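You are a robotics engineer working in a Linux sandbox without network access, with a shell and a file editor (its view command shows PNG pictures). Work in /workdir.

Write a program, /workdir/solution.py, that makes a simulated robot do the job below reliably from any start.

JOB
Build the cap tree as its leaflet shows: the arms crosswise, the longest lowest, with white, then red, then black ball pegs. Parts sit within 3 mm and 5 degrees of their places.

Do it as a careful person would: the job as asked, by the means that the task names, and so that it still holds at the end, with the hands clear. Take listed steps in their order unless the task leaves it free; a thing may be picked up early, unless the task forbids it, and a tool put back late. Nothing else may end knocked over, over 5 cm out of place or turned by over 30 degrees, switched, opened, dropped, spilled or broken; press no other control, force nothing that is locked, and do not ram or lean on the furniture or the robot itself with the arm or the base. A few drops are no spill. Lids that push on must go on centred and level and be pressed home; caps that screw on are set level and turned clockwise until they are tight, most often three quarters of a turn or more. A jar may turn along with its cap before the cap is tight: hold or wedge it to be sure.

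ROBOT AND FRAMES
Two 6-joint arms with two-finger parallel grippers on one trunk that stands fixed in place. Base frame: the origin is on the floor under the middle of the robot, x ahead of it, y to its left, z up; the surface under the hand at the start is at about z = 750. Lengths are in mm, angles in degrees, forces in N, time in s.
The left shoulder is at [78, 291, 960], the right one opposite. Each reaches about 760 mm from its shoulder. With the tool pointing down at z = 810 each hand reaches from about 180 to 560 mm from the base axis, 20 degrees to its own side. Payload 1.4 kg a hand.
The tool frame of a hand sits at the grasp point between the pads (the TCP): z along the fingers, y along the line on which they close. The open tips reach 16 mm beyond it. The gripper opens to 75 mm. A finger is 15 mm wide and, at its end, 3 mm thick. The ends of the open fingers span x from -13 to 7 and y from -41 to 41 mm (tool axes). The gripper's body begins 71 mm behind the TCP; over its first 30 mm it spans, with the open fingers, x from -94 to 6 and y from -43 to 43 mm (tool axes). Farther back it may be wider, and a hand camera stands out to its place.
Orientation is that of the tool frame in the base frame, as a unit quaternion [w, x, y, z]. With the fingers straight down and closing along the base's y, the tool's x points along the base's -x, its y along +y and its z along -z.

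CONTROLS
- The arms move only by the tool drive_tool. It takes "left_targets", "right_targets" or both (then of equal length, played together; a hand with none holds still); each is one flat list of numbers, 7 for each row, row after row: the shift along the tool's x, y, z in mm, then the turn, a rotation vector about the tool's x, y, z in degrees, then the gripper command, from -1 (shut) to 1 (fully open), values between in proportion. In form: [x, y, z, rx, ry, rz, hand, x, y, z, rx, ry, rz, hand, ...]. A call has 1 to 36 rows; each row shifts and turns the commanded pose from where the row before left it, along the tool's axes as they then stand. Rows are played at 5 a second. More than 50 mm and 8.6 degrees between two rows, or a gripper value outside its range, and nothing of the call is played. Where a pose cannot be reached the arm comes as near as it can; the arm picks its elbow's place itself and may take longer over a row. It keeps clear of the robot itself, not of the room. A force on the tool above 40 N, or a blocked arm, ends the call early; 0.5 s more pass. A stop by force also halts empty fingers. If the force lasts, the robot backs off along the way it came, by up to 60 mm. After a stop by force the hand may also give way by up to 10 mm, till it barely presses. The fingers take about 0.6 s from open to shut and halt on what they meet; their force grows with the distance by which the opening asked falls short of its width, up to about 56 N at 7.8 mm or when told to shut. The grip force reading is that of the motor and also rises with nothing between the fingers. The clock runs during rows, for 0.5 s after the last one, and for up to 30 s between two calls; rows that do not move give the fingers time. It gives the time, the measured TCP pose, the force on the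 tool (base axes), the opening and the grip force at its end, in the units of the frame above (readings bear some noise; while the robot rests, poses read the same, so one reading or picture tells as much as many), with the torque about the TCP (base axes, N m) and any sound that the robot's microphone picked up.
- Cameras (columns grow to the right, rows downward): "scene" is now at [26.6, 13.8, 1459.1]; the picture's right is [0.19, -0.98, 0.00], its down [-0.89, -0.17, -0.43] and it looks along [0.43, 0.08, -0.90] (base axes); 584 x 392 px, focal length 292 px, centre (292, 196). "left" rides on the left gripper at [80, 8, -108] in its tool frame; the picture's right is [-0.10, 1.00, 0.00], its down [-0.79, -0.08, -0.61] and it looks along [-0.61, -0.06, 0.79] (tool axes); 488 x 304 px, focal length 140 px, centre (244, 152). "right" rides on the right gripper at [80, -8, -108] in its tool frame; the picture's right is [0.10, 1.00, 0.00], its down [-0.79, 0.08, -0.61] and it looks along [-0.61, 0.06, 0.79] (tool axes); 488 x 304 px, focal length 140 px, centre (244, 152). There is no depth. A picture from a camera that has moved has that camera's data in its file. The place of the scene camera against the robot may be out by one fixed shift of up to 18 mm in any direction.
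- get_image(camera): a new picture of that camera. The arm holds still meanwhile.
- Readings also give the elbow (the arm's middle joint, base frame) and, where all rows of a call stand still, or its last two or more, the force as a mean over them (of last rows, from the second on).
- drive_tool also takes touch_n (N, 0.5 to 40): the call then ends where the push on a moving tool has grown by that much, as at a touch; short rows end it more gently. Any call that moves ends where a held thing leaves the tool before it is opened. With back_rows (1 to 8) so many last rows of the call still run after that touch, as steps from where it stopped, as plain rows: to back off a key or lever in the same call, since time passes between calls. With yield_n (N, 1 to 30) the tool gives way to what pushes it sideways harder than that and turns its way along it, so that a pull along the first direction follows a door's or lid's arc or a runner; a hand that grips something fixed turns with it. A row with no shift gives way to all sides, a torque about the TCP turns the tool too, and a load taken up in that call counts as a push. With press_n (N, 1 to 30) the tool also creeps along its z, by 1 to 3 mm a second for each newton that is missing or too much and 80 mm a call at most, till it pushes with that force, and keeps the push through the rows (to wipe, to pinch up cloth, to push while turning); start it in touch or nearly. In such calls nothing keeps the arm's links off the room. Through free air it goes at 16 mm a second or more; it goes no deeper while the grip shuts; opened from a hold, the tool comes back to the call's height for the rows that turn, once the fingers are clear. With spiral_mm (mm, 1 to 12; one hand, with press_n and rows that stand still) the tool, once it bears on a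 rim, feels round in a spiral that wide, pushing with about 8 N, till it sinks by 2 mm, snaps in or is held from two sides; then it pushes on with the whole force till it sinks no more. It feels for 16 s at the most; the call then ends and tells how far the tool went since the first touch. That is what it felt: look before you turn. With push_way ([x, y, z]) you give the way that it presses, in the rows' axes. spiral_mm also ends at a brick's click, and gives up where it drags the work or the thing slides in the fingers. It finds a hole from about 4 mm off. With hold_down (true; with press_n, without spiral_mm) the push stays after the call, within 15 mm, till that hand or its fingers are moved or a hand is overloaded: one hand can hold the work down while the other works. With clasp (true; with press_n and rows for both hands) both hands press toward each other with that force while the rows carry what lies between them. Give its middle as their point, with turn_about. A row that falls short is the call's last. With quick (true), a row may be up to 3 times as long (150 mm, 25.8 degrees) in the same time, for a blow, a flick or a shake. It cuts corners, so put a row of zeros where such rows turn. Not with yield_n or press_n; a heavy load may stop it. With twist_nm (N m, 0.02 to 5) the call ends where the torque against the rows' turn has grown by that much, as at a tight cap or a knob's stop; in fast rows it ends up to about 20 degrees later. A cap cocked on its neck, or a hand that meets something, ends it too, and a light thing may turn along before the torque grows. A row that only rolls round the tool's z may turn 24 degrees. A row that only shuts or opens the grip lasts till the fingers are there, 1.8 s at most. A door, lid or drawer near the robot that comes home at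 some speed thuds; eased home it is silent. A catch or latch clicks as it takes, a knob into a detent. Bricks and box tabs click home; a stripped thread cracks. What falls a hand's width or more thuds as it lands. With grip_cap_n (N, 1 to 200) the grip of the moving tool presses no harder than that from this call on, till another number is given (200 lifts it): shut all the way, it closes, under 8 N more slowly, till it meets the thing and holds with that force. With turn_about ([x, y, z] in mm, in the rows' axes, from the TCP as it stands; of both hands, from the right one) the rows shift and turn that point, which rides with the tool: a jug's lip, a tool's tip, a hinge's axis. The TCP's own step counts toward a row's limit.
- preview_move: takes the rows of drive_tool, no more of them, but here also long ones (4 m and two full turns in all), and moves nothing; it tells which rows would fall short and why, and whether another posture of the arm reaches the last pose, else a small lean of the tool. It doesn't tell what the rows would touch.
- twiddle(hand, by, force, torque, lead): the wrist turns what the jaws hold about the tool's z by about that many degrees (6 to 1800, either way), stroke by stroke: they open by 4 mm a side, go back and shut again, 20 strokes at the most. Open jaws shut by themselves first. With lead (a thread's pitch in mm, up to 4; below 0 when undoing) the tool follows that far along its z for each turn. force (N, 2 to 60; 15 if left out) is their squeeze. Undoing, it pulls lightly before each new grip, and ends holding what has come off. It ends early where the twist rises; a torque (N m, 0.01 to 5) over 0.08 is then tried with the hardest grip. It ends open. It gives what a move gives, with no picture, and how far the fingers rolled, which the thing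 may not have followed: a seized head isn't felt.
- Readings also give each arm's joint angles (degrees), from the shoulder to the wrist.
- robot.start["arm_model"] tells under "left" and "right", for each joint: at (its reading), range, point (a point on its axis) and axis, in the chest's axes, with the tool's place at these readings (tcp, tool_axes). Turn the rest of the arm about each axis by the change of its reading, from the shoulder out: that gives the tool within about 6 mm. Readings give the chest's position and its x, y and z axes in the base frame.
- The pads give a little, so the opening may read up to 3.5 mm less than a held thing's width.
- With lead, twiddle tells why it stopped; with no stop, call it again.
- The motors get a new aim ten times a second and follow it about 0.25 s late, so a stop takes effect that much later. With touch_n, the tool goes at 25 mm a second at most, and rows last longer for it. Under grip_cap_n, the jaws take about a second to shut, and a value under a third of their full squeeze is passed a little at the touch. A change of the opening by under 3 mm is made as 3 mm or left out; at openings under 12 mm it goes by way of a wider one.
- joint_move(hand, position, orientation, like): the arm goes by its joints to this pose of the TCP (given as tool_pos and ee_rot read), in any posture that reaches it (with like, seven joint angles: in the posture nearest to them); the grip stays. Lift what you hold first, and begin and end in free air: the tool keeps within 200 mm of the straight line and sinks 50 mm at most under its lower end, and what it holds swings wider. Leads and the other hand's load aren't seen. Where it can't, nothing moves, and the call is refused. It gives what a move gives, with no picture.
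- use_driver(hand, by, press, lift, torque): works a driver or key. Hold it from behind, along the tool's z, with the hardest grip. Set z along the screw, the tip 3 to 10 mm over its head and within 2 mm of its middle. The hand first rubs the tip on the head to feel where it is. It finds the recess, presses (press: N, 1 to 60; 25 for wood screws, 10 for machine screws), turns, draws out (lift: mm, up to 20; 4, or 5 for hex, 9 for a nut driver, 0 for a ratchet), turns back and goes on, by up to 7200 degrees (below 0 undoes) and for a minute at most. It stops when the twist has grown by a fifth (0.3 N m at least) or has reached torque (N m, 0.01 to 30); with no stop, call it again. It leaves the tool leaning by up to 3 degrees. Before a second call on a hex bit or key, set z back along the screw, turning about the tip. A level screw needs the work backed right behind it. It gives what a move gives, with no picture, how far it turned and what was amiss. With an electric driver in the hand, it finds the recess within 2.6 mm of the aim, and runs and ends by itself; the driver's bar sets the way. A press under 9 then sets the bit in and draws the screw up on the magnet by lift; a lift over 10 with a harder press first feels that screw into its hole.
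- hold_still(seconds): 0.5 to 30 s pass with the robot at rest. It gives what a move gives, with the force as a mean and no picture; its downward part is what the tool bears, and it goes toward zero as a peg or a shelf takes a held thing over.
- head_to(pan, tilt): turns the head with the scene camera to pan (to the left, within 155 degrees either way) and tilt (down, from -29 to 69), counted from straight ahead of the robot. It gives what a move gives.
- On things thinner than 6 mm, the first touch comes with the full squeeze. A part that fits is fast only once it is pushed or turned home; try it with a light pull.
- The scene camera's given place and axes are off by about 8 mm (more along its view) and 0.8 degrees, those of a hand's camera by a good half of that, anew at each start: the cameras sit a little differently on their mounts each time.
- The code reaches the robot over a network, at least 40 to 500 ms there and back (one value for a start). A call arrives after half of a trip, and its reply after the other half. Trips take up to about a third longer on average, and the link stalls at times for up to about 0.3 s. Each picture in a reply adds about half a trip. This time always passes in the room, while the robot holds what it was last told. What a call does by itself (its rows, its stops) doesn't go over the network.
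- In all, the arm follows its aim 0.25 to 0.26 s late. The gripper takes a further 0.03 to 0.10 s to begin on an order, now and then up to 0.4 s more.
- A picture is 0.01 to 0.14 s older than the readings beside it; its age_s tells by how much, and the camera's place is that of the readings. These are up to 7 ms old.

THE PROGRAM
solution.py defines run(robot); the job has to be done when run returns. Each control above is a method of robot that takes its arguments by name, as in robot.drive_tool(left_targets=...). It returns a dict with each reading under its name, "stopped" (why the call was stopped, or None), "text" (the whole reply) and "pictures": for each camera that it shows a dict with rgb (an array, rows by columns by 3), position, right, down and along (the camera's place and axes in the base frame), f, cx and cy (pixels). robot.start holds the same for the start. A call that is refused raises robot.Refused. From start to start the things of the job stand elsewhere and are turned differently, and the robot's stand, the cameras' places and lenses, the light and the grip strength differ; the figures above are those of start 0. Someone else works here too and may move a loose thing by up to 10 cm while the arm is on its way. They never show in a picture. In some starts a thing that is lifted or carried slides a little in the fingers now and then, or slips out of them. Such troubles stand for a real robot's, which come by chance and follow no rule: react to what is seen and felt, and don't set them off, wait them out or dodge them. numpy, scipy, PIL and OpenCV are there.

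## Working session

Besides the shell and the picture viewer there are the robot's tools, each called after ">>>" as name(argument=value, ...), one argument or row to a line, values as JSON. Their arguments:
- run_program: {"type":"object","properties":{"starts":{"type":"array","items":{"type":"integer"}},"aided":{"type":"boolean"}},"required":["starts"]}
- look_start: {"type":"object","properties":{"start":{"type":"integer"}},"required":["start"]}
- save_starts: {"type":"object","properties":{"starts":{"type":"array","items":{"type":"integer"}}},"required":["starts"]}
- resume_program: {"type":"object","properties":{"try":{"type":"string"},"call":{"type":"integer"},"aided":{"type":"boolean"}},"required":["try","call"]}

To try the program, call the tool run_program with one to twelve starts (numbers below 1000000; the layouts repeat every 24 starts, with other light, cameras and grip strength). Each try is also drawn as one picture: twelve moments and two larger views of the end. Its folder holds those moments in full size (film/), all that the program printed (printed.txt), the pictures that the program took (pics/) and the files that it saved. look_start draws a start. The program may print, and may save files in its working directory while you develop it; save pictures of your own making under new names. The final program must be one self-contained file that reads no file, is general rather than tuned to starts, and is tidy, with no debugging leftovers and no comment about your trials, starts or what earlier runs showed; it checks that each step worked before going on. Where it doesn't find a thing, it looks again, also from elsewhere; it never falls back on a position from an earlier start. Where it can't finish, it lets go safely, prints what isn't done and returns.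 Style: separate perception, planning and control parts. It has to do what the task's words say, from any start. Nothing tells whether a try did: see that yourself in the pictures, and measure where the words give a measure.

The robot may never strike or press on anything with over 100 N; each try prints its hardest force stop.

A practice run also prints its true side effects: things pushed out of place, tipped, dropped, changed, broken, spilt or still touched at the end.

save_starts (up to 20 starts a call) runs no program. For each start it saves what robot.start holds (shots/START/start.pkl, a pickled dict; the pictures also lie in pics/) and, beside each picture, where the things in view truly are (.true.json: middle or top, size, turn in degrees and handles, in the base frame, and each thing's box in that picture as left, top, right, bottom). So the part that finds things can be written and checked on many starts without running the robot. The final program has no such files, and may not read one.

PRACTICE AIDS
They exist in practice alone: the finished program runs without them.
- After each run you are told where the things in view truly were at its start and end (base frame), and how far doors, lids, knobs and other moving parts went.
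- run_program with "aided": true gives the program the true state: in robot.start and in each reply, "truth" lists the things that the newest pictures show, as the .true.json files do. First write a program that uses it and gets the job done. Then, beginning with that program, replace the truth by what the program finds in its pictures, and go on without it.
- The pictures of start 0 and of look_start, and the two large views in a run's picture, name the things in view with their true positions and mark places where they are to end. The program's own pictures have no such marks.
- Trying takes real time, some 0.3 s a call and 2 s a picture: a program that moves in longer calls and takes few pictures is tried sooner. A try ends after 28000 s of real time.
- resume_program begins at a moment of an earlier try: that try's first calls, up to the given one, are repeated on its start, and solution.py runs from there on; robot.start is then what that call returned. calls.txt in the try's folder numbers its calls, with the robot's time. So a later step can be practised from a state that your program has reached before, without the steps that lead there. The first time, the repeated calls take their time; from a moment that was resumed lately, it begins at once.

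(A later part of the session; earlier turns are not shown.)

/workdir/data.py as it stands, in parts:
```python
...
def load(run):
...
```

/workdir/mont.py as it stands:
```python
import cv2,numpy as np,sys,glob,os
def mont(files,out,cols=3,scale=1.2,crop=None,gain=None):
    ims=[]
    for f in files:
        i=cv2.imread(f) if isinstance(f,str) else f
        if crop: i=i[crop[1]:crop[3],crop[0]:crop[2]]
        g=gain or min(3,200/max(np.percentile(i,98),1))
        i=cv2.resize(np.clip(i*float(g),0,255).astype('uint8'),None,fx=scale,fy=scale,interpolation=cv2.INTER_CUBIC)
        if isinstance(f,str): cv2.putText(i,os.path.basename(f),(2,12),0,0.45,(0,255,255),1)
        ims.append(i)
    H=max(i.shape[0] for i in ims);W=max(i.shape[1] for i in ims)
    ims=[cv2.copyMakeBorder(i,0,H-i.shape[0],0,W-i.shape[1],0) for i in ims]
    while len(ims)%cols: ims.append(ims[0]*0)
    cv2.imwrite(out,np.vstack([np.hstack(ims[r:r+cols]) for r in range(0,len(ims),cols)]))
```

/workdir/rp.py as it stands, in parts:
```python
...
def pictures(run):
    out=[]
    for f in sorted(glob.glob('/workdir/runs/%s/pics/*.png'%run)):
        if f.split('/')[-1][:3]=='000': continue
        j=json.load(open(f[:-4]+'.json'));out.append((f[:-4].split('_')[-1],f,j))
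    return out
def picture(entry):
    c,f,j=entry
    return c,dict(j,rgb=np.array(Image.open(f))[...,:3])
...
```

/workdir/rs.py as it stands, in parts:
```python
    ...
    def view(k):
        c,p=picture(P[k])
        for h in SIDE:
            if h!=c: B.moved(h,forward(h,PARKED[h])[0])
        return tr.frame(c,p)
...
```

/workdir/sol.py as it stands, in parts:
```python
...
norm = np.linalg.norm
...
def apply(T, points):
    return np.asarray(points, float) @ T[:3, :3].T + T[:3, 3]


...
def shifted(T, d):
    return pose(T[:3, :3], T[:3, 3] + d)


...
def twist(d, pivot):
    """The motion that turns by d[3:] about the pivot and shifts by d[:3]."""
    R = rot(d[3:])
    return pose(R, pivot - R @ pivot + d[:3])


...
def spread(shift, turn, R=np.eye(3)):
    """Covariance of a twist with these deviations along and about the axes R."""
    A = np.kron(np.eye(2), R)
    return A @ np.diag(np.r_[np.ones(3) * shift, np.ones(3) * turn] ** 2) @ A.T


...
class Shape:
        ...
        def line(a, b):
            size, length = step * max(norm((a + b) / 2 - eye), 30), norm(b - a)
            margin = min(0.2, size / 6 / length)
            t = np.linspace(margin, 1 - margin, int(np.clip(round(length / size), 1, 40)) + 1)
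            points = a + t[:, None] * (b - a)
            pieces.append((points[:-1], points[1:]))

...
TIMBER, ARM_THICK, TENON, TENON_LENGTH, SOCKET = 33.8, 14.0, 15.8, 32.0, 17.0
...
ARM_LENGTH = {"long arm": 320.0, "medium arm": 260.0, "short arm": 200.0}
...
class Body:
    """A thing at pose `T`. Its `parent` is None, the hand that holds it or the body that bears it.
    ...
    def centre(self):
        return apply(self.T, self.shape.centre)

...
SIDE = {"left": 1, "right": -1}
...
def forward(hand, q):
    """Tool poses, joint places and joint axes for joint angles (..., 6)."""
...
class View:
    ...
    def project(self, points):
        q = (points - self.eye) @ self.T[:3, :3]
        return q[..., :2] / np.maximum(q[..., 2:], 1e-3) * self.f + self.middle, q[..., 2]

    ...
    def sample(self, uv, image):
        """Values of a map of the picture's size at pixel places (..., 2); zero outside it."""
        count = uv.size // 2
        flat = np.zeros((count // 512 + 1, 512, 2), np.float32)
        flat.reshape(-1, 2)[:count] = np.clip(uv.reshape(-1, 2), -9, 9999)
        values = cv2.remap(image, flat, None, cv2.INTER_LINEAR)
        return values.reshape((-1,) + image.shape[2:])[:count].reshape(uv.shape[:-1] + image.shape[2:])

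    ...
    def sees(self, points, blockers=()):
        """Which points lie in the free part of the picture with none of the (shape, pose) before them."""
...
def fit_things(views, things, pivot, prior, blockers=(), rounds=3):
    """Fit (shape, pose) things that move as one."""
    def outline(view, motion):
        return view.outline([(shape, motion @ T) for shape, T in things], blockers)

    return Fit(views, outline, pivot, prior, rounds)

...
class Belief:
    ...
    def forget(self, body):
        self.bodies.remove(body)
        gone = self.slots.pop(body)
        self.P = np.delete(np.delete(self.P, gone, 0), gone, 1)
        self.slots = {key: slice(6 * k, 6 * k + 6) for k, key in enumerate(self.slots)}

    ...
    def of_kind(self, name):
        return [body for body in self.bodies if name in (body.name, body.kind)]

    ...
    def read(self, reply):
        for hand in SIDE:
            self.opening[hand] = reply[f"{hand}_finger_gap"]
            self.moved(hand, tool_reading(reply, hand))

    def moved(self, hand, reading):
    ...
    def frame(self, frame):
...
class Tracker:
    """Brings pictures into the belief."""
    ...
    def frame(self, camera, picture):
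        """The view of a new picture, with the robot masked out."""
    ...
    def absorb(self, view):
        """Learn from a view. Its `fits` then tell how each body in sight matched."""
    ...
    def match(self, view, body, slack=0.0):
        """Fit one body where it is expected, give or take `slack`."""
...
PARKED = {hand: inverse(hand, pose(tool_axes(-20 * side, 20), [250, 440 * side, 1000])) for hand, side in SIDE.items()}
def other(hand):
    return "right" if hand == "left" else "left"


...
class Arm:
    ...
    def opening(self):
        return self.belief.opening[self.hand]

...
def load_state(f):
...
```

```bash
cd /workdir && cat src/a_geometry.py | sed -n 95,303p
```

```text
    return pose(R, pivot - R @ pivot + d[:3])


def gap_between(A, B, pivot):
    """The twist about the pivot that takes pose A to pose B."""
    D = B @ inv(A)
    return np.r_[apply(D, pivot) - pivot, rotvec(D[:3, :3])]


def carry_over(lever):
    """Matrix that restates a small twist at a point `lever` away from its pivot."""
    M = np.eye(6)
    M[:3, 3:] = np.radians(np.cross(np.eye(3), lever)).T
    return M


def spread(shift, turn, R=np.eye(3)):
    """Covariance of a twist with these deviations along and about the axes R."""
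    A = np.kron(np.eye(2), R)
    return A @ np.diag(np.r_[np.ones(3) * shift, np.ones(3) * turn] ** 2) @ A.T


def box(length, width, z0, z1, x=0.0, y=0.0):
    return "box", np.array([x, y, (z0 + z1) / 2]), np.array([length, width, z1 - z0]) / 2


def cylinder(radius, z0, z1, x=0.0, y=0.0):
    return "cylinder", np.array([x, y, (z0 + z1) / 2]), np.array([radius, radius, (z1 - z0) / 2])


def ball(radius, z):
    return "ball", np.array([0.0, 0.0, z]), np.full(3, float(radius))


def tray(length, width, radius, z0, z1):
    """The solids of a box with rounded upright edges."""
    return [box(length - 2 * radius, width, z0, z1), box(length, width - 2 * radius, z0, z1)] + [
        cylinder(radius, z0, z1, x * (length / 2 - radius), y * (width / 2 - radius)) for x in (1, -1) for y in (1, -1)]


def ring(count, z=0.0):
    """Points round the z axis, on the unit circle."""
    t = np.arange(count) * 2 * np.pi / count
    return np.c_[np.cos(t), np.sin(t), np.full(count, z)]


CORNERS = {"box": np.array(list(product((1.0, -1.0), repeat=3))), "cylinder": np.vstack([ring(16, 1), ring(16, -1)]),
           "ball": np.vstack([ring(12, np.tan(t)) * np.cos(t) for t in np.radians(np.arange(-90, 91, 30))])}


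class Shape:
    """A rigid shape of boxes, upright cylinders and balls, with the rims of its holes."""

    def __init__(self, solids, rims=(), centre=None):
        self.solids, self.rims = list(solids), list(rims)
        low = np.min([c - h for _, c, h in solids], 0)
        high = np.max([c + h for _, c, h in solids], 0)
        self.centre = (low + high) / 2 if centre is None else np.array(centre, float)
        self.radius = norm(np.maximum(high - self.centre, self.centre - low))
        self.height = high[2]
        self.skin, self.normals = self._skin(max(7.0, self.radius / 14))
        self.hulls = [c + h * CORNERS[kind] for kind, c, h in solids]

    def distance(self, points):
        """Signed distance of points (in the shape's frame) from the surface."""
        out = np.full(points.shape[:-1], np.inf)
        for kind, c, h in self.solids:
            p = points - c
            if kind == "ball":
                out = np.minimum(out, norm(p, axis=-1) - h[0])
                continue
            if kind == "box":
                q = np.abs(p) - h
            else:
                q = np.stack([np.hypot(p[..., 0], p[..., 1]) - h[0], np.abs(p[..., 2]) - h[2]], -1)
            out = np.minimum(out, norm(np.maximum(q, 0), axis=-1) + np.minimum(q.max(-1), 0))
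        return out

    def blocks(self, points, eye, shrink=0.4):
        """Which of the straight lines from the points to the eye pass through the shape."""
        hit = np.zeros(len(points), bool)
        d = eye - points
        d = np.where(np.abs(d) < 1e-9, 1e-9, d)
        for kind, c, h in self.solids:
            o, h = points - c, h - shrink
            first, last = np.zeros(len(points)), np.ones(len(points))
            n = {"box": 0, "cylinder": 2, "ball": 3}[kind]
            if n < 3:
                a, b = (-h[n:] - o[:, n:]) / d[:, n:], (h[n:] - o[:, n:]) / d[:, n:]
                first = np.maximum(first, np.minimum(a, b).max(1))
                last = np.minimum(last, np.maximum(a, b).min(1))
            if n:
                dd, od = (d[:, :n] ** 2).sum(1), (d[:, :n] * o[:, :n]).sum(1)
                root = np.sqrt(np.maximum(od ** 2 - dd * ((o[:, :n] ** 2).sum(1) - h[0] ** 2), 0))
                first, last = np.maximum(first, (-od - root) / dd), np.minimum(last, (root - od) / dd)
            hit |= first < last
        return hit

    def outline(self, eye, step):
        """Edges and contours as seen from the eye, as pieces of about `step` radians."""
        pieces = []

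        def line(a, b):
            size, length = step * max(norm((a + b) / 2 - eye), 30), norm(b - a)
            margin = min(0.2, size / 6 / length)
            t = np.linspace(margin, 1 - margin, int(np.clip(round(length / size), 1, 40)) + 1)
            points = a + t[:, None] * (b - a)
            pieces.append((points[:-1], points[1:]))

        def circle(c, u, v, r):
            n = int(np.clip(round(2 * np.pi * r / (step * norm(c - eye))), 10, 60))
            t = np.arange(n)[:, None] * 2 * np.pi / n
            middle, half = c + r * (np.cos(t) * u + np.sin(t) * v), (np.cos(t) * v - np.sin(t) * u) * r * np.pi / n
            pieces.append((middle - half, middle + half))

        for kind, c, h in self.solids + self.rims:
            sight = eye - c
            if kind == "box":
                for k in np.flatnonzero(h):
                    u, v, w = np.roll(np.eye(3), -k, 0)
                    for a, b in product({-h @ v, h @ v}, {-h @ w, h @ w}):
                        line(c + a * v + b * w - h[k] * u, c + a * v + b * w + h[k] * u)
            elif kind == "cylinder":
                for z in {-h[2], h[2]}:
                    circle(c + z * Z, X, Y, h[0])
                if h[2] > 0 and norm(sight[:2]) > h[0]:
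                    for side in (1, -1):
                        t = np.arctan2(sight[1], sight[0]) + side * np.arccos(h[0] / norm(sight[:2]))
                        middle = c + h[0] * (np.cos(t) * X + np.sin(t) * Y)
                        line(middle - h[2] * Z, middle + h[2] * Z)
            else:
                w, sine = unit(sight), min(h[0] / norm(sight), 0.99)
                u = unit(np.cross(w, np.eye(3)[np.argmin(np.abs(w))]))
                circle(c + w * h[0] * sine, u, np.cross(w, u), h[0] * np.sqrt(1 - sine ** 2))
        return np.vstack([p[0] for p in pieces]), np.vstack([p[1] for p in pieces])

    def _skin(self, step):
        """Points spread over the surface, with their normals."""
        points, normals = [], []
        for kind, c, h in self.solids:
            cells = [int(max(2, round(2 * x / step))) for x in h]
            for k, side in product(range(3), (1, -1)):
                axes = [[side] if i == k else (np.arange(n) + 0.5) * 2 / n - 1 for i, n in enumerate(cells)]
                p = np.array(list(product(*axes)), float)
                n = np.tile(side * np.eye(3)[k], (len(p), 1))
                if kind == "ball":
                    p = n = p / norm(p, axis=1)[:, None]
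                elif kind == "cylinder":
                    p[:, :2] *= (np.abs(p[:, :2]).max(1) / np.maximum(norm(p[:, :2], axis=1), 1e-9))[:, None]
                    n = n if k == 2 else p * [1, 1, 0]
                points.append(c + p * h)
                normals.append(n)
        points, normals = np.vstack(points), np.vstack(normals)
        normals /= norm(normals, axis=1)[:, None]
        outside = self.distance(points + 0.5 * normals) > 0.2
        return points[outside], normals[outside]


# The kit. Every shape has its origin under its middle and z along its axis.
TABLE_Z, BOARD_Z = 750.0, 758.0
TIMBER, ARM_THICK, TENON, TENON_LENGTH, SOCKET = 33.8, 14.0, 15.8, 32.0, 17.0
PIN_LENGTH, HOLE_RADIUS, HOLE_INSET = 13.0, 5.5, 16.0
ARM_LENGTH = {"long arm": 320.0, "medium arm": 260.0, "short arm": 200.0}
RACK_HOLES = [(x, y) for x in (-125.0, -53.0, 19.0) for y in (-165.0, -240.0)]


def arm_shape(length):
    holes = [cylinder(HOLE_RADIUS, ARM_THICK, ARM_THICK, s * (length / 2 - HOLE_INSET)) for s in (1, -1)]
    return Shape([box(length, TIMBER, 0, ARM_THICK)], holes + [box(SOCKET, SOCKET, ARM_THICK, ARM_THICK)])


SHAPES = {name: arm_shape(length) for name, length in ARM_LENGTH.items()}
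SHAPES.update(
    board=Shape([box(350, 620, 0, 8), box(196, 125, 8, 23, -53, -202.5)],
                [cylinder(HOLE_RADIUS, 23, 23, x, y) for x, y in RACK_HOLES]),
    foot=Shape([cylinder(84, 0, 25.3), box(TIMBER, TIMBER, 25.7, 90), box(TENON, TENON, 90, 122)]),
    block=Shape([box(TIMBER, TIMBER, 0, 72), box(TENON, TENON, 72, 104)], [box(SOCKET, SOCKET, 0, 0)], (0, 0, 42)),
    peg=Shape([ball(18.95, 42), cylinder(10.5, PIN_LENGTH, 27), cylinder(4.2, 0, PIN_LENGTH)], centre=(0, 0, 42)),
    top=Shape([ball(23.85, 52), box(TIMBER, TIMBER, 0, 32)], [box(SOCKET, SOCKET, 0, 0)], (0, 0, 40)))


class Body:
    """A thing at pose `T`. Its `parent` is None, the hand that holds it or the body that bears it.

    `merit` tells how plainly it was seen when it was found.
    """

    def __init__(self, name, T):
        self.name, self.T, self.parent, self.local, self.merit = name, T, None, T, 1.0
        self.kind = name.split()[-1]
        self.shape = SHAPES["peg" if self.kind == "peg" else name]
        self.colour = {"board": "board", "arm": "walnut", "peg": name.split()[0]}.get(self.kind, "timber")

    @property
    def centre(self):
        return apply(self.T, self.shape.centre)

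    @property
    def axis(self):
        return self.T[:3, 2]

    @property
    def solid(self):
        return self.shape, self.T

    def distance(self, points):
        return self.shape.distance(apply(inv(self.T), points))
```

```bash
cd /workdir && sed -n 770,850p runs/028_start83/log.txt | grep -v "^play" | cut -c1-170; ls runs/028_start83/pics | head -8; ls runs/028_start83/*.pkl; du -sh runs; ls runs/020_start2/pics | wc -l
```

```text
   recapture red peg here 15.5 0.80 best 15.4 0.80 c0.68 [-0.2 -0.4  0.4  0.1  0.9 -0.3] False
   after red peg off [-2.  -0.4  0.1  0.9  1.5 -0. ] bt 1.0 true 0 relerr [-0.1 -0.1  0.3 -0.7  0.7]
look 108 scene t1031 reg 0.70 bb:73/96 la:70/75 ff:46/85 ma:59/70 sa:82/66 bb:76/47 bb:67/42 tt:75/78 wp:85/97 wp:84/81 rp:73/77 rp:85/91 bp:76/72 bp:60/87
   square yaw 0.42 true 0.47 vs belief foot 0.07
PLAN sa 5.6 tt 0.6 bp 1.5 bp 0.5
MOVE short arm [ 501.9 -324.2  756.9] right cost 5.1 stop [ 455.6 -551.2  749.9] t0 griptilt 10 op 51 z [ 15.   9. -98.] [ 17.   5. -98.]
look 109 right t1044 reg 0.68 bb:88/41 la:76/0 ff:79/51 sa:55/75 bb:86/44 tt:82/90 wp:78/60 bp:73/79 bp:61/64
   recapture short arm here 19.0 0.56 best 57.1 0.87 c0.90 [-26.1 -15.4   0.1  -2.6  -1.3  -0.3] True
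   confirm q0.87 c0.90 short arm [ 475.5 -339.8  757.1] tilt 3 err [35.1 14.2  0.1  0.2  3.1]
TROUBLE the short arm lies otherwise than thought
PLAN sa 7.2 tt 0.6 bp 1.5 bp 0.5
MOVE short arm [ 475.5 -339.8  757.1] right cost 6.8 stop [ 464.  -547.2  749.9] t0 griptilt 14 op 51 z [ 25.   8. -97.] [ 21.  15. -97.]
look 110 right t1060 reg 0.67 bb:86/45 la:77/0 ff:81/48 sa:58/52 bb:88/54 tt:77/83 wp:83/55 bp:77/73 bp:67/56
   recapture short arm here 14.8 0.58 best 23.5 0.61 c0.53 [ 3.   2.   0.6 -1.3 -1.   0.1] False
   confirm q0.58 c0.52 short arm [ 475.4 -339.5  757.1] tilt 3 err None
look 111 right t1065 reg 0.73 bb:87/45 la:70/0 ff:91/45 sa:59/49 wp:87/34 bp:80/41
   recapture short arm here 18.4 0.60 best 27.5 0.64 c0.53 [-9.1 -5.5  0.5 -3.5 -1.5  0.1] False
   confirm q0.59 c0.49 short arm [ 475.5 -339.3  757.2] tilt 3 err None
   askew short arm [-0.1  0.   0.2]
look 112 right t1071 reg 0.82 bb:88/43 la:85/0 ff:89/42 tt:90/95 wp:78/41 bp:75/61
   recapture short arm here 22.9 0.69 best 31.8 0.75 c0.44 [ 1.4 -0.1  0.2 -3.7 -2.3 -0.3] False
   held short arm [ 476.3 -338.5  780.3] tilt 3 err None
   local short arm [  0.3 -89.7   0.1]
look 113 right t1081 reg 0.78 bb:87/44 la:73/53 ff:89/39 ma:72/69 bb:90/63 wp:78/69 wp:83/80 bp:71/66 bp:74/73
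   recapture short arm here 16.2 0.65 best 19.4 0.67 c0.52 [ 1.3  1.2 -2.2 -1.3  2.5  0.3] False
   in hand q0.65 c0.51 [ 0.1  0.1 -0.1 -0.3  0.4  0. ] False
   watch short arm off [-0.4  1.5 45.6 -0.1 -0.3 -0.2] bt 0.0 true None relerr None
look 114 right t1086 reg 0.77 bb:86/42 la:59/57 ff:88/42 bb:84/56 wp:75/67 wp:71/67 bp:85/68 bp:80/73
   recapture short arm here 9.2 0.54 best 10.3 0.56 c0.52 [ 0.4 -0.3  0.1 -0.5  0.6 -0.2] False
   in hand q0.54 c0.53 [ 0.3 -0.4  0.4 -0.1  0.2 -0.3] False
   watch short arm off [-0.8  0.2  9.4  0.2  0.2  0.3] bt 0.0 true None relerr None
   lower 2.35 3.64
   lower -0.50 1.46
   down short arm off [ 0.9  0.   1.6 -0.  -0.   0. ] bt 0.0 true None relerr None
look 115 right t1096 reg 0.71 bb:85/46 la:77/40 ff:86/36 ma:82/56 sa:59/53 bb:81/58 wp:68/68 wp:80/76 bp:72/64 bp:78/75
   recapture short arm here 24.3 0.63 best 24.5 0.63 c0.54 [ 0.2  0.1  0.2 -1.4 -0.6  0.2] False
   after short arm off [-0.3 -2.2  3.2 -3.5  1.6 -0.2] bt 0.0 true None relerr None
PLAN sa 1.6 tt 0.6 bp 1.5 bp 0.5
MOVE short arm [ 464.5 -548.5  757. ] right cost 1.6 direct griptilt 45 op 51 z [ 57.  40. -71.] [ 20.  68. -71.]
look 116 right t1103 reg 0.68 bb:83/38 la:78/55 ff:73/48 ma:74/32 sa:47/90 bb:72/64 bb:69/59 wp:80/73 bp:74/55 bp:69/77
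   recapture short arm here 3.8 0.47 best 22.2 0.67 c0.91 [-24.2 -17.8   1.6  -4.2  -3.6  -0.2] True
   confirm q0.71 c0.90 short arm [ 432.8 -571.7  759.1] tilt 6 err [28.8 12.7  2.1 -0.1  6.2]
TROUBLE the short arm lies otherwise than thought
PLAN sa 1.6 tt 0.6 bp 1.5 bp 0.5
MOVE short arm [ 432.8 -571.7  759.1] right cost 1.6 direct griptilt 45 op 51 z [ 63.  34. -70.] [ 20.  68. -71.]
look 117 right t1109 reg 0.68 bb:85/38 la:83/52 ff:72/37 ma:70/30 sa:45/88 bb:85/52 bb:77/60 wp:74/87 bp:75/52 bp:64/78
   recapture short arm here 0.7 0.45 best 43.6 0.83 c0.87 [-26.2 -18.8   0.4  -4.4  -2.6  -0.1] True
   confirm q0.84 c0.87 short arm [ 406.5 -590.6  759.5] tilt 11 err [ 2.5 -6.2  2.5 -0.1 11.7]
TROUBLE the short arm lies otherwise than thought
PLAN sa 2.9 tt 0.6 bp 1.5 bp 0.5
MOVE short arm [ 406.5 -590.6  759.5] right cost 2.9 direct griptilt 45 op 51 z [ 66.  29. -69.] [ 20.  68. -71.]
look 118 right t1116 reg 0.76 bb:88/35 la:92/63 ff:79/29 ma:73/22 sa:66/85 bb:72/30 wp:82/83 bp:78/48 bp:64/71
   recapture short arm here 30.8 0.67 best 33.2 0.70 c0.85 [ 0.2  0.3 -0.3  2.2  1.4  0. ] False
   confirm q0.67 c0.85 short arm [ 406.4 -590.5  759.4] tilt 11 err [ 2.4 -6.   2.4 -0.1 11.3]
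000_left.json
000_left.png
000_right.json
000_right.png
000_scene.json
000_scene.png
005_scene.json
005_scene.png
runs/028_start83/states1.pkl
runs/028_start83/states2.pkl
runs/028_start83/statet109.pkl
runs/028_start83/statet116.pkl
runs/028_start83/statet117.pkl
runs/028_start83/statet120.pkl
runs/028_start83/statet56.pkl
5.7G	runs
420
```

```bash
cd /workdir && python3 -c "
from mont import mont
mont(['runs/028_start83/o%03d_right.jpg'%i for i in (109,110,116,117)]+['runs/028_start81/o%03d_left.jpg'%i for i in (9,11)],'tmp_m.jpg',2,0.8,None)"
```

```text
(no output)
```

View /workdir/tmp_m.jpg

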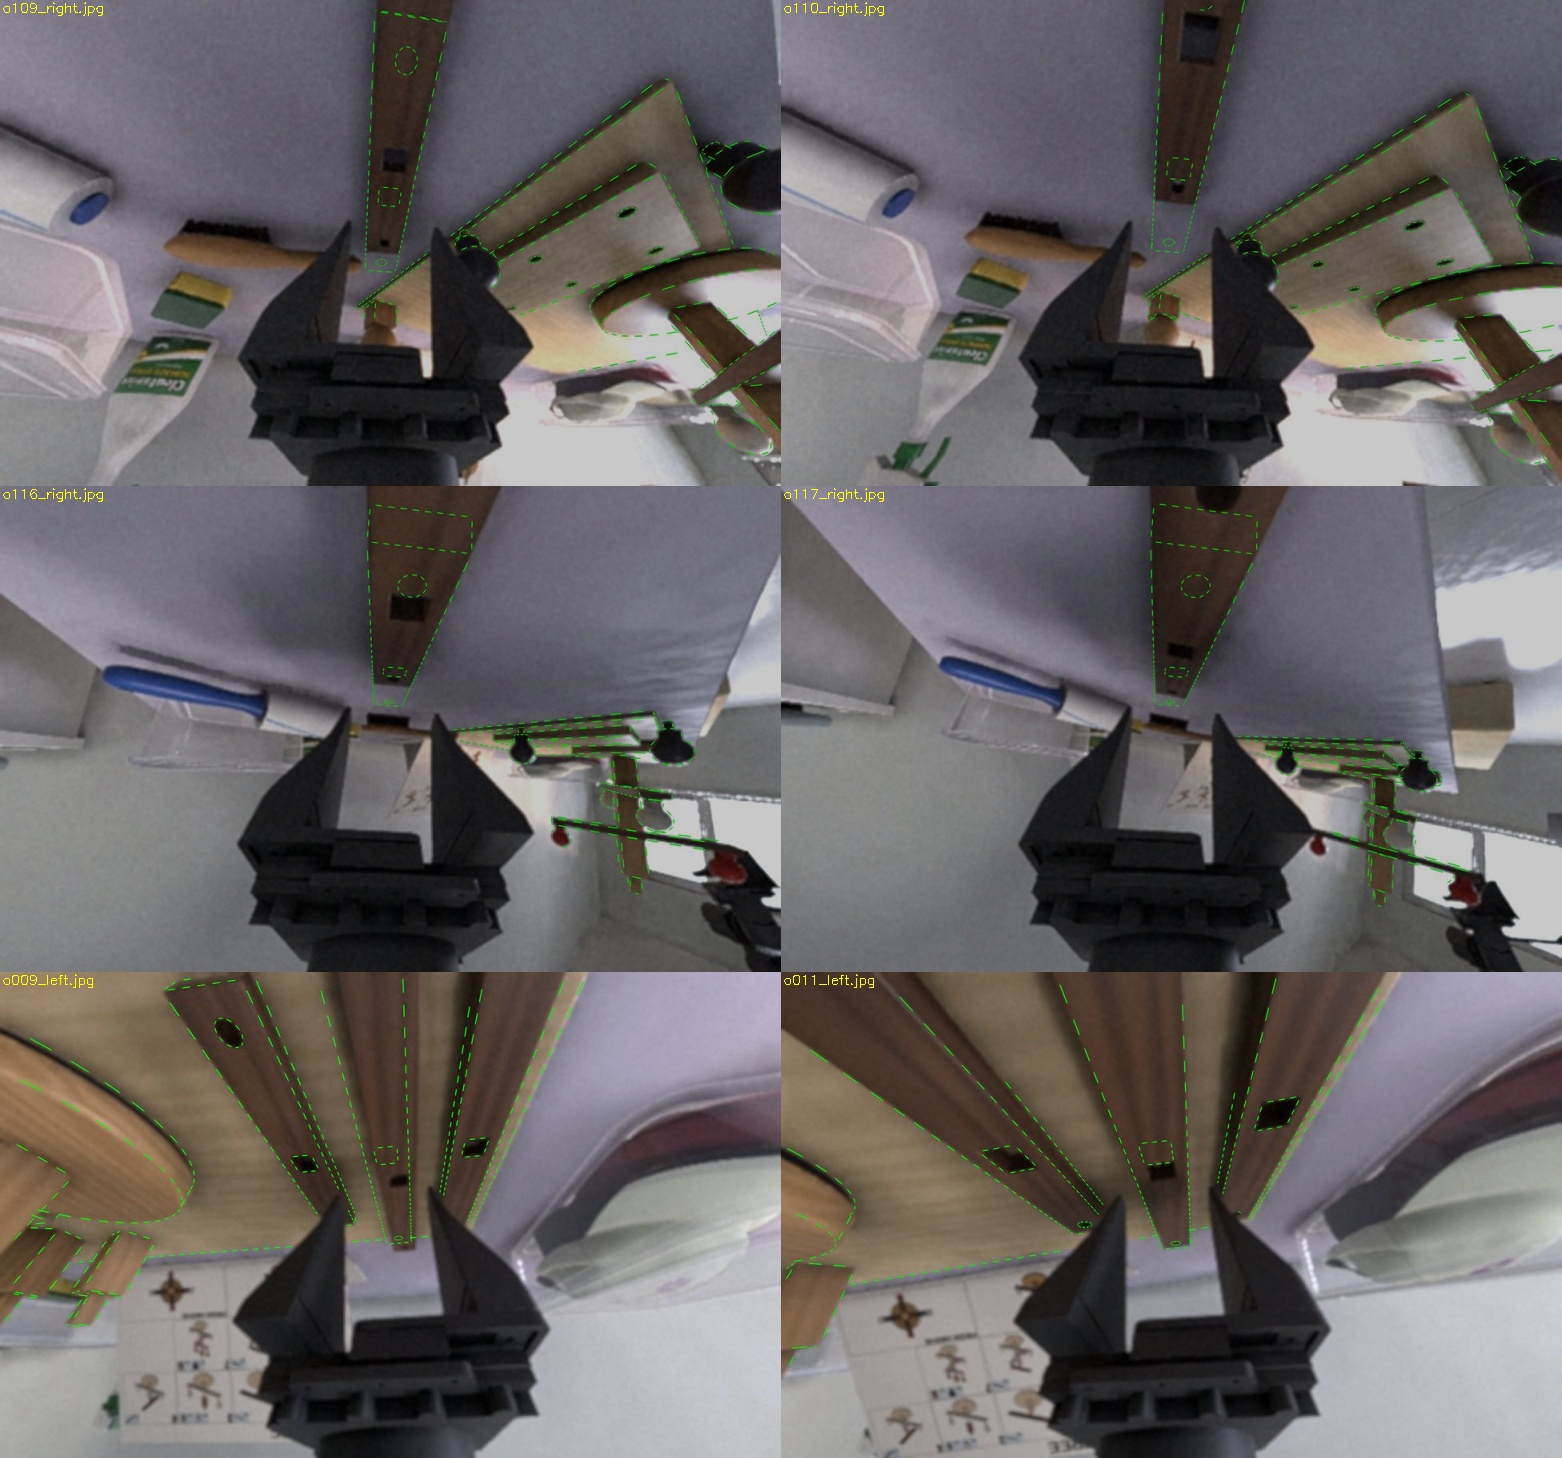

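```bash
cd /workdir && cat > t43.py <<'E'
"""collect close-up views of arms, with the belief just after the look"""
from rp import *
import re,os,sys,pickle
cases=[]
for run in sorted(glob.glob('runs/02[0-8]_start*')):
    L=open(run+'/log.txt').read().split('\n') if os.path.exists(run+'/log.txt') else []
    n=0;state=None;ns=0;items=[]
    for i,l in enumerate(L):
        m=re.match(r'look (\d+) (\w+)',l)
        if m: n=int(m[1]);cam=m[2]
        if l.startswith('PLAN') and state is None: state='s1'
        m=re.match(r'   (confirm|held).* (long arm|medium arm|short arm) \[(.*?)\] tilt \d+ err (.*)',l)
        if m and state: items.append((n,cam,m[1],m[2],np.array(m[3].split(),float),None if m[4]=='None' else np.array(m[4].strip('[]').split(),float)))
    if not items or not os.path.exists(run+'/states1.pkl'): continue
    P=pictures(run[5:])
    for n,cam,kind,name,c,err in items:
        if kind!='confirm': continue
        B,C,S,places=load_state(run+'/states1.pkl')
        bs=B.of_kind(name)
        if not bs or norm(bs[0].centre-c)>110 or abs(bs[0].centre[1]-c[1])>40: continue
        cases.append((run,n,cam,name,c,err,P[n]))
pickle.dump(cases,open('armcases.pkl','wb'));print(len(cases))
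E
OMP_NUM_THREADS=1 python3 t43.py
cat > t44.py <<'E'
from rp import *
import pickle,sys,time
cases=pickle.load(open('armcases.pkl','rb'))
def setup(case):
    run,n,cam,name,c,err,entry=case
    B,C,S,places=load_state(run+'/states1.pkl');tr=Tracker(B);tr.finger_fits=dict.fromkeys(SIDE,9);tr.board_tone={'scene':np.array([4.5,.2,-.3])}
    cc,p=picture(entry);assert cc==cam
    B.opening[cam]=52;B.moved(other(cam),forward(other(cam),PARKED[other(cam)])[0])
    b=B.of_kind(name)[0]
    order={'long arm':0,'medium arm':1,'short arm':2}
    for o in B.bodies[::-1]:
        if o.kind=='arm' and order[o.name]<order[name] and n>45: B.forget(o)
    v=tr.absorb(tr.frame(cam,p))
    return B,tr,v,b
def scan(tr,v,b,S=np.arange(-120,121,6)):
    others=[o.solid for o in tr.belief.bodies if o is not b];out=[]
    for s in S:
        T=shifted(b.T,s*b.T[:3,0]);f=fit_things([v],[(b.shape,T)],apply(T,b.shape.centre),spread((4,.7,.5),(.5,.3,.3),b.T[:3,:3]),others,2)
        out.append((s+f.twist[:3]@b.T[:3,0],f.score,f.quality))
    return np.array(out)
if __name__=='__main__':
    k=int(sys.argv[1])
    for case in cases[k::2][::2]:
        run,n,cam,name,c,err,entry=case
        B,tr,v,b=setup(case);t=time.time();o=scan(tr,v,b)
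        true=(c-(err[:3] if err is not None else np.nan)-b.centre)@b.T[:3,0]
        best=o[o[:,1].argmax()];far=o[abs(o[:,0]-best[0])>9];sec=far[far[:,1].argmax()]
        print(run[5:],n,name[0],'true %.0f'%true,'best %.0f sc %.1f q%.2f'%tuple(best),'second %.0f sc %.1f q%.2f'%tuple(sec),'margin %.1f'%(best[1]-sec[1]),'%.1fs'%(time.time()-t),'BAD'*int(not abs(best[0]-true)<6),flush=True)
E
export OMP_NUM_THREADS=1; (python3 t44.py 0 > o0.txt &  python3 t44.py 1 > o1.txt; wait); cat o0.txt o1.txt | wc -l; grep BAD o0.txt o1.txt; cat o0.txt o1.txt | sort -k16 -n | head -20;  cat o0.txt o1.txt | awk '{print $16}' | sort -n | awk '{a[NR]=$1}END{for(i=1;i<10;i++)printf "%s ",a[int(NR*i/10)]}'
```

```text
515
12
o0.txt:020_start14 147 s true 1 best 119 sc 0.1 q0.35 second -120 sc 0.0 q0.00 margin 0.1 0.1s BAD
o0.txt:020_start16 92 m true 2 best -120 sc 0.0 q0.00 second -108 sc 0.0 q0.00 margin 0.0 0.0s BAD
o0.txt:020_start18 128 s true 2 best -97 sc 0.6 q0.49 second -120 sc 0.0 q0.00 margin 0.6 0.2s BAD
o0.txt:020_start2 98 m true -9 best -120 sc 0.0 q0.00 second -108 sc 0.0 q0.00 margin 0.0 0.0s BAD
o0.txt:020_start20 64 m true 39 best -121 sc -4.1 q0.33 second -111 sc -4.5 q0.35 margin 0.4 0.3s BAD
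o0.txt:020_start21 55 m true -1 best -88 sc 8.5 q0.50 second -3 sc 4.3 q0.45 margin 4.1 0.3s BAD
o0.txt:020_start22 21 l true 7 best -1 sc 35.7 q0.81 second -17 sc 30.7 q0.76 margin 5.0 0.2s BAD
020_start14 147 s true 1 best 119 sc 0.1 q0.35 second -120 sc 0.0 q0.00 margin 0.1 0.1s BAD
020_start14 20 l true -0 best -2 sc 25.5 q0.72 second -19 sc 18.2 q0.65 margin 7.2 0.3s 
020_start14 21 l true -0 best -2 sc 35.2 q0.82 second -19 sc 25.4 q0.73 margin 9.8 0.3s 
020_start16 92 m true 2 best -120 sc 0.0 q0.00 second -108 sc 0.0 q0.00 margin 0.0 0.0s BAD
020_start18 128 s true 2 best -97 sc 0.6 q0.49 second -120 sc 0.0 q0.00 margin 0.6 0.2s BAD
020_start18 9 l true 0 best -1 sc 34.8 q0.79 second -18 sc 30.5 q0.75 margin 4.3 0.3s 
020_start2 98 m true -9 best -120 sc 0.0 q0.00 second -108 sc 0.0 q0.00 margin 0.0 0.0s BAD
020_start20 11 l true -2 best 1 sc 32.9 q0.78 second 18 sc 26.5 q0.73 margin 6.4 0.3s 
020_start20 64 m true 39 best -121 sc -4.1 q0.33 second -111 sc -4.5 q0.35 margin 0.4 0.3s BAD
020_start21 11 s true -2 best -0 sc 39.7 q0.83 second 92 sc 7.6 q0.60 margin 32.1 0.3s 
020_start21 55 m true -1 best -88 sc 8.5 q0.50 second -3 sc 4.3 q0.45 margin 4.1 0.3s BAD
020_start22 21 l true 7 best -1 sc 35.7 q0.81 second -17 sc 30.7 q0.76 margin 5.0 0.2s BAD
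margin margin margin margin margin margin margin margin margin Traceback (most recent call last):
  File "/workdir/t44.py", line 25, in <module>
    B,tr,v,b=setup(case);t=time.time();o=scan(tr,v,b)
             ~~~~~^^^^^^
  File "/workdir/t44.py", line 7, in setup
    cc,p=picture(entry);assert cc==cam
                               ^^^^^^^
AssertionError
Traceback (most recent call last):
  File "/workdir/t44.py", line 25, in <module>
    B,tr,v,b=setup(case);t=time.time();o=scan(tr,v,b)
             ~~~~~^^^^^^
  File "/workdir/t44.py", line 7, in setup
    cc,p=picture(entry);assert cc==cam
                               ^^^^^^^
AssertionError
```

```bash
cd /workdir && python3 - <<'E'
import sys;sys.path.insert(0,'.')
from rp import *
import re
for run in ['020_start14','020_start22','020_start23','026_start50','028_start75']:
    L=[re.match(r'look (\d+) (\w+)',l) for l in open('runs/'+run+'/log.txt')];L=[m[2][0] for m in L if m]
    P=pictures(run);print(run,len(L),len(P));print(' '+''.join(L));print(''.join(p[0][0] for p in P)); print([p[1][-14:] for p in P[:3]+P[-2:]])
E
```

```text
020_start14 193 188
 llrrrrrrllrrllllllllllllllrrllrrrrrrllllllllrrrrrrrrllrrrrrrrrrrrrllrrrrrrrrrrllllllllrrllllllllllllllllllrrllrrrrrrrrllrrrrrrrrrrrrllrrllllllllllllllllllrrrrrrrllrrrrrrrrllllllllllllllllrrllss
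sllrrrrrrllrrllllllllllllllrllrrrrrrllllllllrrrrrrrrlrrrrrrrrrrrrlrrrrrrrrrrllllllllrllllllllllllllllllrllrrrrrrrrlrrrrrrrrrrrrlrrllllllllllllllllllrrrrrrrlrrrrrrrrllllllllllllllllrllssslr
['/005_scene.png', 's/008_left.png', 's/010_left.png', 's/833_left.png', '/834_right.png']
020_start22 188 185
 llrrrrllrrrrrrllllllllllllllrrrrrrrrrrrrrrrrllllllllrrllllllllllllrrlllllllllllllllllrrlllllllllllllllllrrllllllllllllllllrrrrrrrrllrrrrrrrrrrrrrrrrllrrrrrrrrllrrrrrrrrrrllllllllrrrrrrrrss
sllrrrrllrrrrrrllllllllllllllrrrrrrrrrrrrrrrrllllllllrllllllllllllrlllllllllllllllllrlllllllllllllllllrllllllllllllllllrrrrrrrrlrrrrrrrrrrrrrrrrlrrrrrrrrlrrrrrrrrrrllllllllrrrrrrrrssslr
['/005_scene.png', 's/008_left.png', 's/010_left.png', 's/779_left.png', '/780_right.png']
020_start23 138 139
 llrrrrrrllllllllllllllrrrrrrrrllllllllrrllllrrrrrrrrllrrrrrrllsllrrllllllllllllllllllllllllrrrrrrrrllllllllrrrrrrrrrrrrrrrrrrrrrrrrrllrrss
sllrrrrrrllllllllllllllrrrrrrrrllllllllrllllrrrrrrrrlrrrrrrllsllrrllllllllllllllllllllllllrrrrrrrrllllllllrrrrrrrrrrrrrrrrrrrrrrrrrlrrssslr
['/005_scene.png', 's/008_left.png', 's/010_left.png', 's/564_left.png', '/565_right.png']
026_start50 143 147
 llrrrrrrrrllllllllllsllrrlllllllllllllllllllllsllrrllllllllrrrrrrrrrrrrllllllllrrrrrrrrrrrrrrrrlllllllllllllllllllrrrrrrrrrrrrrrrrlllllllllllss
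sllrrrrrrrrllllllllllsllrrlllllllllllllllllllllsllrrllllllllrrrrrrrrrrrrllllllllrrrrrrrrrrrrrrrrlllllllllllllllllllrrrrrrrrrrrrrrrrlllllllllllssslr
['/005_scene.png', 's/008_left.png', 's/010_left.png', 's/594_left.png', '/595_right.png']
028_start75 195 199
 llrrrrrrlllllllllllllllllllllllllllllllllllllllsllrrlllllllllllllllllllrrrrrrrrlllllllllrrrrrrrrrrsllllllllllsllrrsllrrsllrrsllrrsllrrsllrrsllrrsllrrsllrrsllrrsllrrsllrrsllrrsllrrsllrrsllrrsllrrs
sllrrrrrrlllllllllllllllllllllllllllllllllllllllsllrrlllllllllllllllllllrrrrrrrrlllllllllrrrrrrrrrrsllllllllllsllrrsllrrsllrrsllrrsllrrsllrrsllrrsllrrsllrrsllrrsllrrsllrrsllrrsllrrsllrrsllrrsllrrsslr
['/005_scene.png', 's/008_left.png', 's/010_left.png', 's/673_left.png', '/674_right.png']
```

```bash
cd /workdir && python3 - <<'E'
import re
s=open('t43.py').read()
s=s.replace("cases.append((run,n,cam,name,c,err,P[n]))","""o=cv2.resize(cv2.imread('%s/o%03d_%s.jpg'%(run,n,cam))[...,2],(61,38),interpolation=cv2.INTER_AREA).ravel().astype(float)
        cs=[(np.corrcoef(o,cv2.resize(cv2.imread(e[1])[...,2],(61,38),interpolation=cv2.INTER_AREA).ravel())[0,1],k) for k,e in enumerate(P) if e[0]==cam and n-10<=k<=n]
        cases.append((run,n,cam,name,c,err,P[max(cs)[1]]))""")
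open('t43.py','w').write(s)
E
export OMP_NUM_THREADS=1; python3 t43.py; (python3 t44.py 0 > o0.txt &  python3 t44.py 1 > o1.txt; wait); cat o0.txt o1.txt | wc -l; grep BAD o0.txt o1.txt | cut -c8-; cat o0.txt o1.txt | grep -v BAD| awk '{print $17}' | sort -n | awk '{a[NR]=$1}END{for(i=0;i<10;i++)printf "%s ",a[1+int(NR*i/10)]}'
```

```text
515
Still running in the background as job /tmp/bash_jobs.1000/a5240a009366 (pid 12807).
```

```bash
cd /workdir && sleep 120; cat o0.txt o1.txt | wc -l; grep BAD o0.txt o1.txt | cut -c8-; cat o0.txt o1.txt | grep -v BAD| awk '{print $15}' | sort -n | awk '{a[NR]=$1}END{for(i=0;i<10;i++)printf "%s ",a[1+int(NR*i/10)]}'
```

```text
258
020_start2 98 m true -9 best -2 sc 29.8 q0.80 second 14 sc 17.6 q0.66 margin 12.2 0.3s BAD
020_start22 21 l true 7 best -1 sc 35.7 q0.81 second -17 sc 30.7 q0.76 margin 5.0 0.3s BAD
020_start22 153 s true 68 best -109 sc -3.5 q0.31 second -83 sc -4.2 q0.30 margin 0.7 0.3s BAD
020_start23 61 m true -6 best 0 sc 35.0 q0.83 second 17 sc 23.4 q0.70 margin 11.7 0.3s BAD
020_start23 100 s true -7 best 1 sc 27.6 q0.86 second 94 sc 9.1 q0.78 margin 18.5 0.3s BAD
020_start29 75 m true -6 best -57 sc 36.6 q0.61 second -36 sc 33.2 q0.60 margin 3.4 0.3s BAD
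020_start6 49 m true 6 best -0 sc 35.5 q0.91 second 120 sc 25.3 q0.84 margin 10.1 0.3s BAD
021_start14 124 s true -1 best -120 sc 0.0 q0.00 second -108 sc 0.0 q0.00 margin 0.0 0.0s BAD
021_start17 76 m true 21 best -121 sc -12.3 q0.23 second -106 sc -14.6 q0.24 margin 2.3 0.3s BAD
021_start2 17 l true -9 best -0 sc 24.3 q0.67 second 13 sc 13.7 q0.59 margin 10.7 0.3s BAD
021_start2 138 s true 3 best 113 sc -3.8 q0.35 second 101 sc -7.4 q0.29 margin 3.6 0.3s BAD
022_start49 24 s true 21 best 127 sc -7.2 q0.32 second 108 sc -12.8 q0.24 margin 5.6 0.4s BAD
022_start57 78 m true 6 best -1 sc 42.3 q0.87 second 16 sc 28.6 q0.73 margin 13.7 0.3s BAD
022_start67 64 m true 8 best -6 sc 51.6 q0.90 second 20 sc 25.0 q0.74 margin 26.6 0.3s BAD
023_start25 21 l true -9 best 0 sc 41.7 q0.87 second 18 sc 32.6 q0.77 margin 9.1 0.3s BAD
023_start25 101 s true -45 best 118 sc -19.7 q0.19 second -122 sc -22.6 q0.22 margin 2.9 0.3s BAD
023_start33 47 m true -6 best 1 sc 23.2 q0.70 second 17 sc 17.3 q0.60 margin 5.9 0.3s BAD
023_start58 47 m true -7 best -0 sc 36.7 q0.74 second 14 sc 22.2 q0.68 margin 14.5 0.3s BAD
023_start70 32 l true 6 best -0 sc 39.5 q0.76 second -10 sc 31.6 q0.70 margin 8.0 0.3s BAD
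023_start70 139 s true -62 best 84 sc -0.5 q0.39 second 126 sc -1.8 q0.41 margin 1.4 0.3s BAD
024_start18 131 s true 69 best -119 sc -12.8 q0.20 second 124 sc -13.8 q0.27 margin 0.9 0.4s BAD
024_start50 16 s true -7 best -0 sc 49.2 q0.89 second 108 sc 20.0 q0.68 margin 29.2 0.3s BAD
024_start50 79 m true -7 best 0 sc 54.4 q0.90 second 17 sc 43.9 q0.81 margin 10.4 0.3s BAD
026_start23 15 l true -9 best 0 sc 37.1 q0.83 second -17 sc 28.6 q0.73 margin 8.6 0.3s BAD
026_start23 28 l true 59 best -75 sc -19.6 q0.24 second -87 sc -19.8 q0.23 margin 0.2 0.3s BAD
026_start23 105 s true -13 best 0 sc 27.7 q0.91 second -22 sc 10.1 q0.59 margin 17.6 0.2s BAD
026_start50 27 l true 21 best -120 sc -8.5 q0.28 second -108 sc -9.3 q0.28 margin 0.7 0.4s BAD
027_start48 59 m true -6 best -116 sc -15.1 q0.23 second -102 sc -15.6 q0.21 margin 0.5 0.3s BAD
027_start50 72 m true -7 best 1 sc 41.1 q0.91 second 19 sc 30.3 q0.78 margin 10.8 0.4s BAD
027_start62 102 s true 62 best -113 sc 2.9 q0.52 second -97 sc -1.4 q0.39 margin 4.3 0.3s BAD
028_start75 10 l true nan best -119 sc -9.1 q0.31 second -109 sc -11.7 q0.29 margin 2.7 0.3s BAD
028_start75 61 l true 81 best 88 sc -1.4 q0.41 second 104 sc -6.4 q0.35 margin 5.0 0.3s BAD
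028_start75 101 m true 7 best -0 sc 37.2 q0.87 second 12 sc 27.3 q0.75 margin 9.9 0.4s BAD
028_start81 10 l true -30 best 121 sc -4.1 q0.41 second -30 sc -8.1 q0.38 margin 4.0 0.3s BAD
028_start81 70 l true -67 best 70 sc 1.0 q0.43 second 91 sc 0.4 q0.45 margin 0.5 0.4s BAD
028_start84 27 l true nan best -119 sc -13.7 q0.22 second -110 sc -15.5 q0.21 margin 1.7 0.3s BAD
020_start2 99 m true -7 best -1 sc 27.5 q0.79 second 17 sc 16.2 q0.66 margin 11.3 0.4s BAD
020_start20 65 m true 36 best -109 sc -2.8 q0.37 second 30 sc -3.3 q0.47 margin 0.5 0.3s BAD
020_start22 154 s true 68 best -124 sc -0.2 q0.44 second -46 sc -1.9 q0.37 margin 1.7 0.3s BAD
020_start23 101 s true -7 best -0 sc 24.8 q0.89 second -11 sc 7.1 q0.55 margin 17.7 0.3s BAD
020_start6 50 m true 7 best -0 sc 36.9 q0.89 second 17 sc 27.6 q0.79 margin 9.4 0.4s BAD
021_start14 125 s true -1 best -120 sc 0.0 q0.00 second -108 sc 0.0 q0.00 margin 0.0 0.0s BAD
021_start17 77 m true 20 best -118 sc -13.7 q0.21 second -96 sc -14.3 q0.22 margin 0.6 0.3s BAD
021_start2 18 l true -7 best 1 sc 24.1 q0.68 second 18 sc 18.3 q0.69 margin 5.7 0.4s BAD
021_start2 144 s true 3 best 114 sc -13.7 q0.25 second 104 sc -15.3 q0.25 margin 1.6 0.3s BAD
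021_start22 111 s true -65 best 81 sc -4.0 q0.33 second 105 sc -4.7 q0.26 margin 0.8 0.3s BAD
021_start23 25 l true 6 best -1 sc 32.9 q0.77 second -12 sc 23.9 q0.68 margin 8.9 0.3s BAD
021_start29 68 m true 85 best -120 sc 0.0 q0.00 second -108 sc 0.0 q0.00 margin 0.0 0.2s BAD
022_start49 116 s true -99 best 93 sc -1.0 q0.36 second 117 sc -3.1 q0.22 margin 2.1 0.3s BAD
022_start52 78 m true 7 best -0 sc 35.3 q0.78 second 16 sc 24.9 q0.72 margin 10.3 0.3s BAD
022_start56 51 m true 7 best -0 sc 33.7 q0.85 second -10 sc 23.9 q0.73 margin 9.8 0.3s BAD
022_start59 54 m true 6 best -1 sc 57.4 q0.89 second 15 sc 48.4 q0.81 margin 9.1 0.3s BAD
022_start67 65 m true 11 best -0 sc 52.3 q0.90 second 23 sc 26.3 q0.79 margin 26.0 0.3s BAD
023_start25 22 l true -8 best 0 sc 43.1 q0.90 second 17 sc 37.7 q0.84 margin 5.4 0.4s BAD
023_start25 102 s true -45 best -108 sc -13.5 q0.28 second -122 sc -19.3 q0.25 margin 5.8 0.4s BAD
023_start33 48 m true -6 best 2 sc 30.6 q0.76 second -15 sc 17.4 q0.62 margin 13.1 0.4s BAD
023_start58 48 m true -8 best 0 sc 37.3 q0.75 second 11 sc 21.6 q0.62 margin 15.7 0.3s BAD
023_start70 140 s true -63 best 28 sc 1.7 q0.47 second 99 sc -0.5 q0.40 margin 2.3 0.3s BAD
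024_start18 132 s true 69 best -81 sc -8.7 q0.37 second -95 sc -12.7 q0.32 margin 4.0 0.5s BAD
024_start21 18 l true 9 best -1 sc 34.4 q0.80 second -18 sc 25.1 q0.70 margin 9.3 0.3s BAD
024_start50 80 m true -7 best 0 sc 41.6 q0.92 second 17 sc 32.5 q0.79 margin 9.1 0.3s BAD
026_start23 16 l true 13 best -116 sc -22.6 q0.19 second 123 sc -23.5 q0.20 margin 0.9 0.3s BAD
026_start23 29 l true 58 best -87 sc -24.2 q0.21 second -115 sc -27.0 q0.14 margin 2.8 0.3s BAD
026_start23 106 s true -14 best 0 sc 23.0 q0.85 second 12 sc 8.5 q0.63 margin 14.5 0.3s BAD
027_start18 130 s true 2 best 120 sc -11.9 q0.27 second 106 sc -14.5 q0.26 margin 2.6 0.3s BAD
027_start48 65 m true -7 best -121 sc -14.7 q0.17 second -100 sc -15.9 q0.19 margin 1.1 0.3s BAD
027_start50 27 l true 7 best -0 sc 31.7 q0.79 second 16 sc 29.0 q0.76 margin 2.7 0.3s BAD
027_start50 104 s true -109 best 84 sc 0.0 q0.00 second 96 sc 0.0 q0.00 margin 0.0 0.3s BAD
028_start75 11 l true nan best -117 sc -17.5 q0.21 second 118 sc -18.0 q0.18 margin 0.5 0.4s BAD
028_start75 62 l true 80 best -79 sc 7.5 q0.53 second -62 sc 6.8 q0.50 margin 0.6 0.3s BAD
028_start81 11 l true -32 best 121 sc -14.4 q0.25 second 67 sc -15.4 q0.22 margin 1.0 0.3s BAD
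028_start84 28 l true nan best -120 sc -11.2 q0.22 second -110 sc -12.5 q0.22 margin 1.4 0.4s BAD
028_start84 147 s true 7 best 1 sc 34.8 q0.79 second 13 sc 10.3 q0.56 margin 24.5 0.3s BAD
028_start88 50 m true -7 best 0 sc 51.3 q0.87 second -11 sc 37.2 q0.75 margin 14.0 0.3s BAD
q0.48 q0.59 q0.64 q0.67 q0.69 q0.71 q0.73 q0.75 q0.76 q0.79 
```

```bash
cd /workdir && cat > t45.py <<'E'
"""cache (view, body, blockers) for valid close-up cases"""
from t44 import *
k=int(sys.argv[1]);out=[]
for case in cases[k::2][::2]+cases[k::2][1::6]:
    run,n,cam,name,c,err,entry=case
    if err is None or norm(err[:3])>5: continue
    B,tr,v,b=setup(case);f=v.fits[b]
    true=(c-err[:3]-b.centre)@b.T[:3,0]
    if f.quality<0.55 or abs(true)>14: continue
    v.fits={};v.registration=None;v.light=np.float16(v.light);v.tones=np.float16(v.tones);v.shares={'walnut':np.float16(v.shares['walnut'])};v.bare=None
    out.append((run[5:],n,v,b.name,b.T,[(o.name,o.T) for o in B.bodies if o is not b]))
pickle.dump(out,open('armviews%d.pkl'%k,'wb'));print(len(out))
E
export OMP_NUM_THREADS=1; time (python3 t45.py 0 & python3 t45.py 1; wait)
```

```text
127
131
real	2m10.854s
user	4m1.171s
sys	0m12.681s
```

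```bash
cd /workdir && cat > t46.py <<'E'
from sol import *
import pickle,sys
D=pickle.load(open('armviews0.pkl','rb'))+pickle.load(open('armviews1.pkl','rb'))
for d in D:
    v=d[2];v.light=np.float32(v.light);v.tones=np.float32(v.tones);v.shares={'walnut':np.float32(v.shares['walnut'])}
def profile(view,body,blockers):
    x=np.arange(-300.,301)
    points=apply(body.T,np.array(list(product(x,(-12.5,0,12.5),[ARM_THICK]))))
    seen=view.sees(points,blockers).reshape(-1,3).all(1)
    uv=view.project(points)[0].reshape(-1,3,2)
    tones=view.sample(uv,view.tones)
    hole=norm((tones[:,::2]-tones[:,1:2])*[1,2,2],axis=2).min(1)
    wood=view.sample(uv,view.shares['walnut'])[:,::2].mean(1)
    px=np.minimum(norm(np.gradient(uv[:,1],axis=0),axis=1),3)*seen
    return x,hole,wood,px
if __name__=='__main__':
    ims=[]
    for run,n,v,name,T,others in D[::9]:
        b=Body(name,T);x,h,w,px=profile(v,b,[Body(*o).solid for o in others])
        im=np.full((70,1202,3),255,np.uint8);L=ARM_LENGTH[name]
        for a in(-L/2,L/2): cv2.line(im,(int(2*(a+300)),0),(int(2*(a+300)),70),(0,0,0))
        for a,r in((0,8.5),(L/2-16,5.5),(16-L/2,5.5)): cv2.rectangle(im,(int(2*(a-r+300)),0),(int(2*(a+r+300)),69),(200,255,200),-1)
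        for y,c in((h,(0,0,255)),(w,(255,0,0)),(px/3,(160,160,160))):
            for i in range(600):
                if px[i] and px[i+1]: cv2.line(im,(2*i,int(68-66*min(y[i],1))),(2*i+2,int(68-66*min(y[i+1],1))),c)
        cv2.putText(im,'%s %d'%(run,n),(2,12),0,.4,(0,0,0));ims.append(im)
    cv2.imwrite('tmp_m.png',np.vstack(ims[:24]))
E
python3 t46.py
```

```text
(no output)
```

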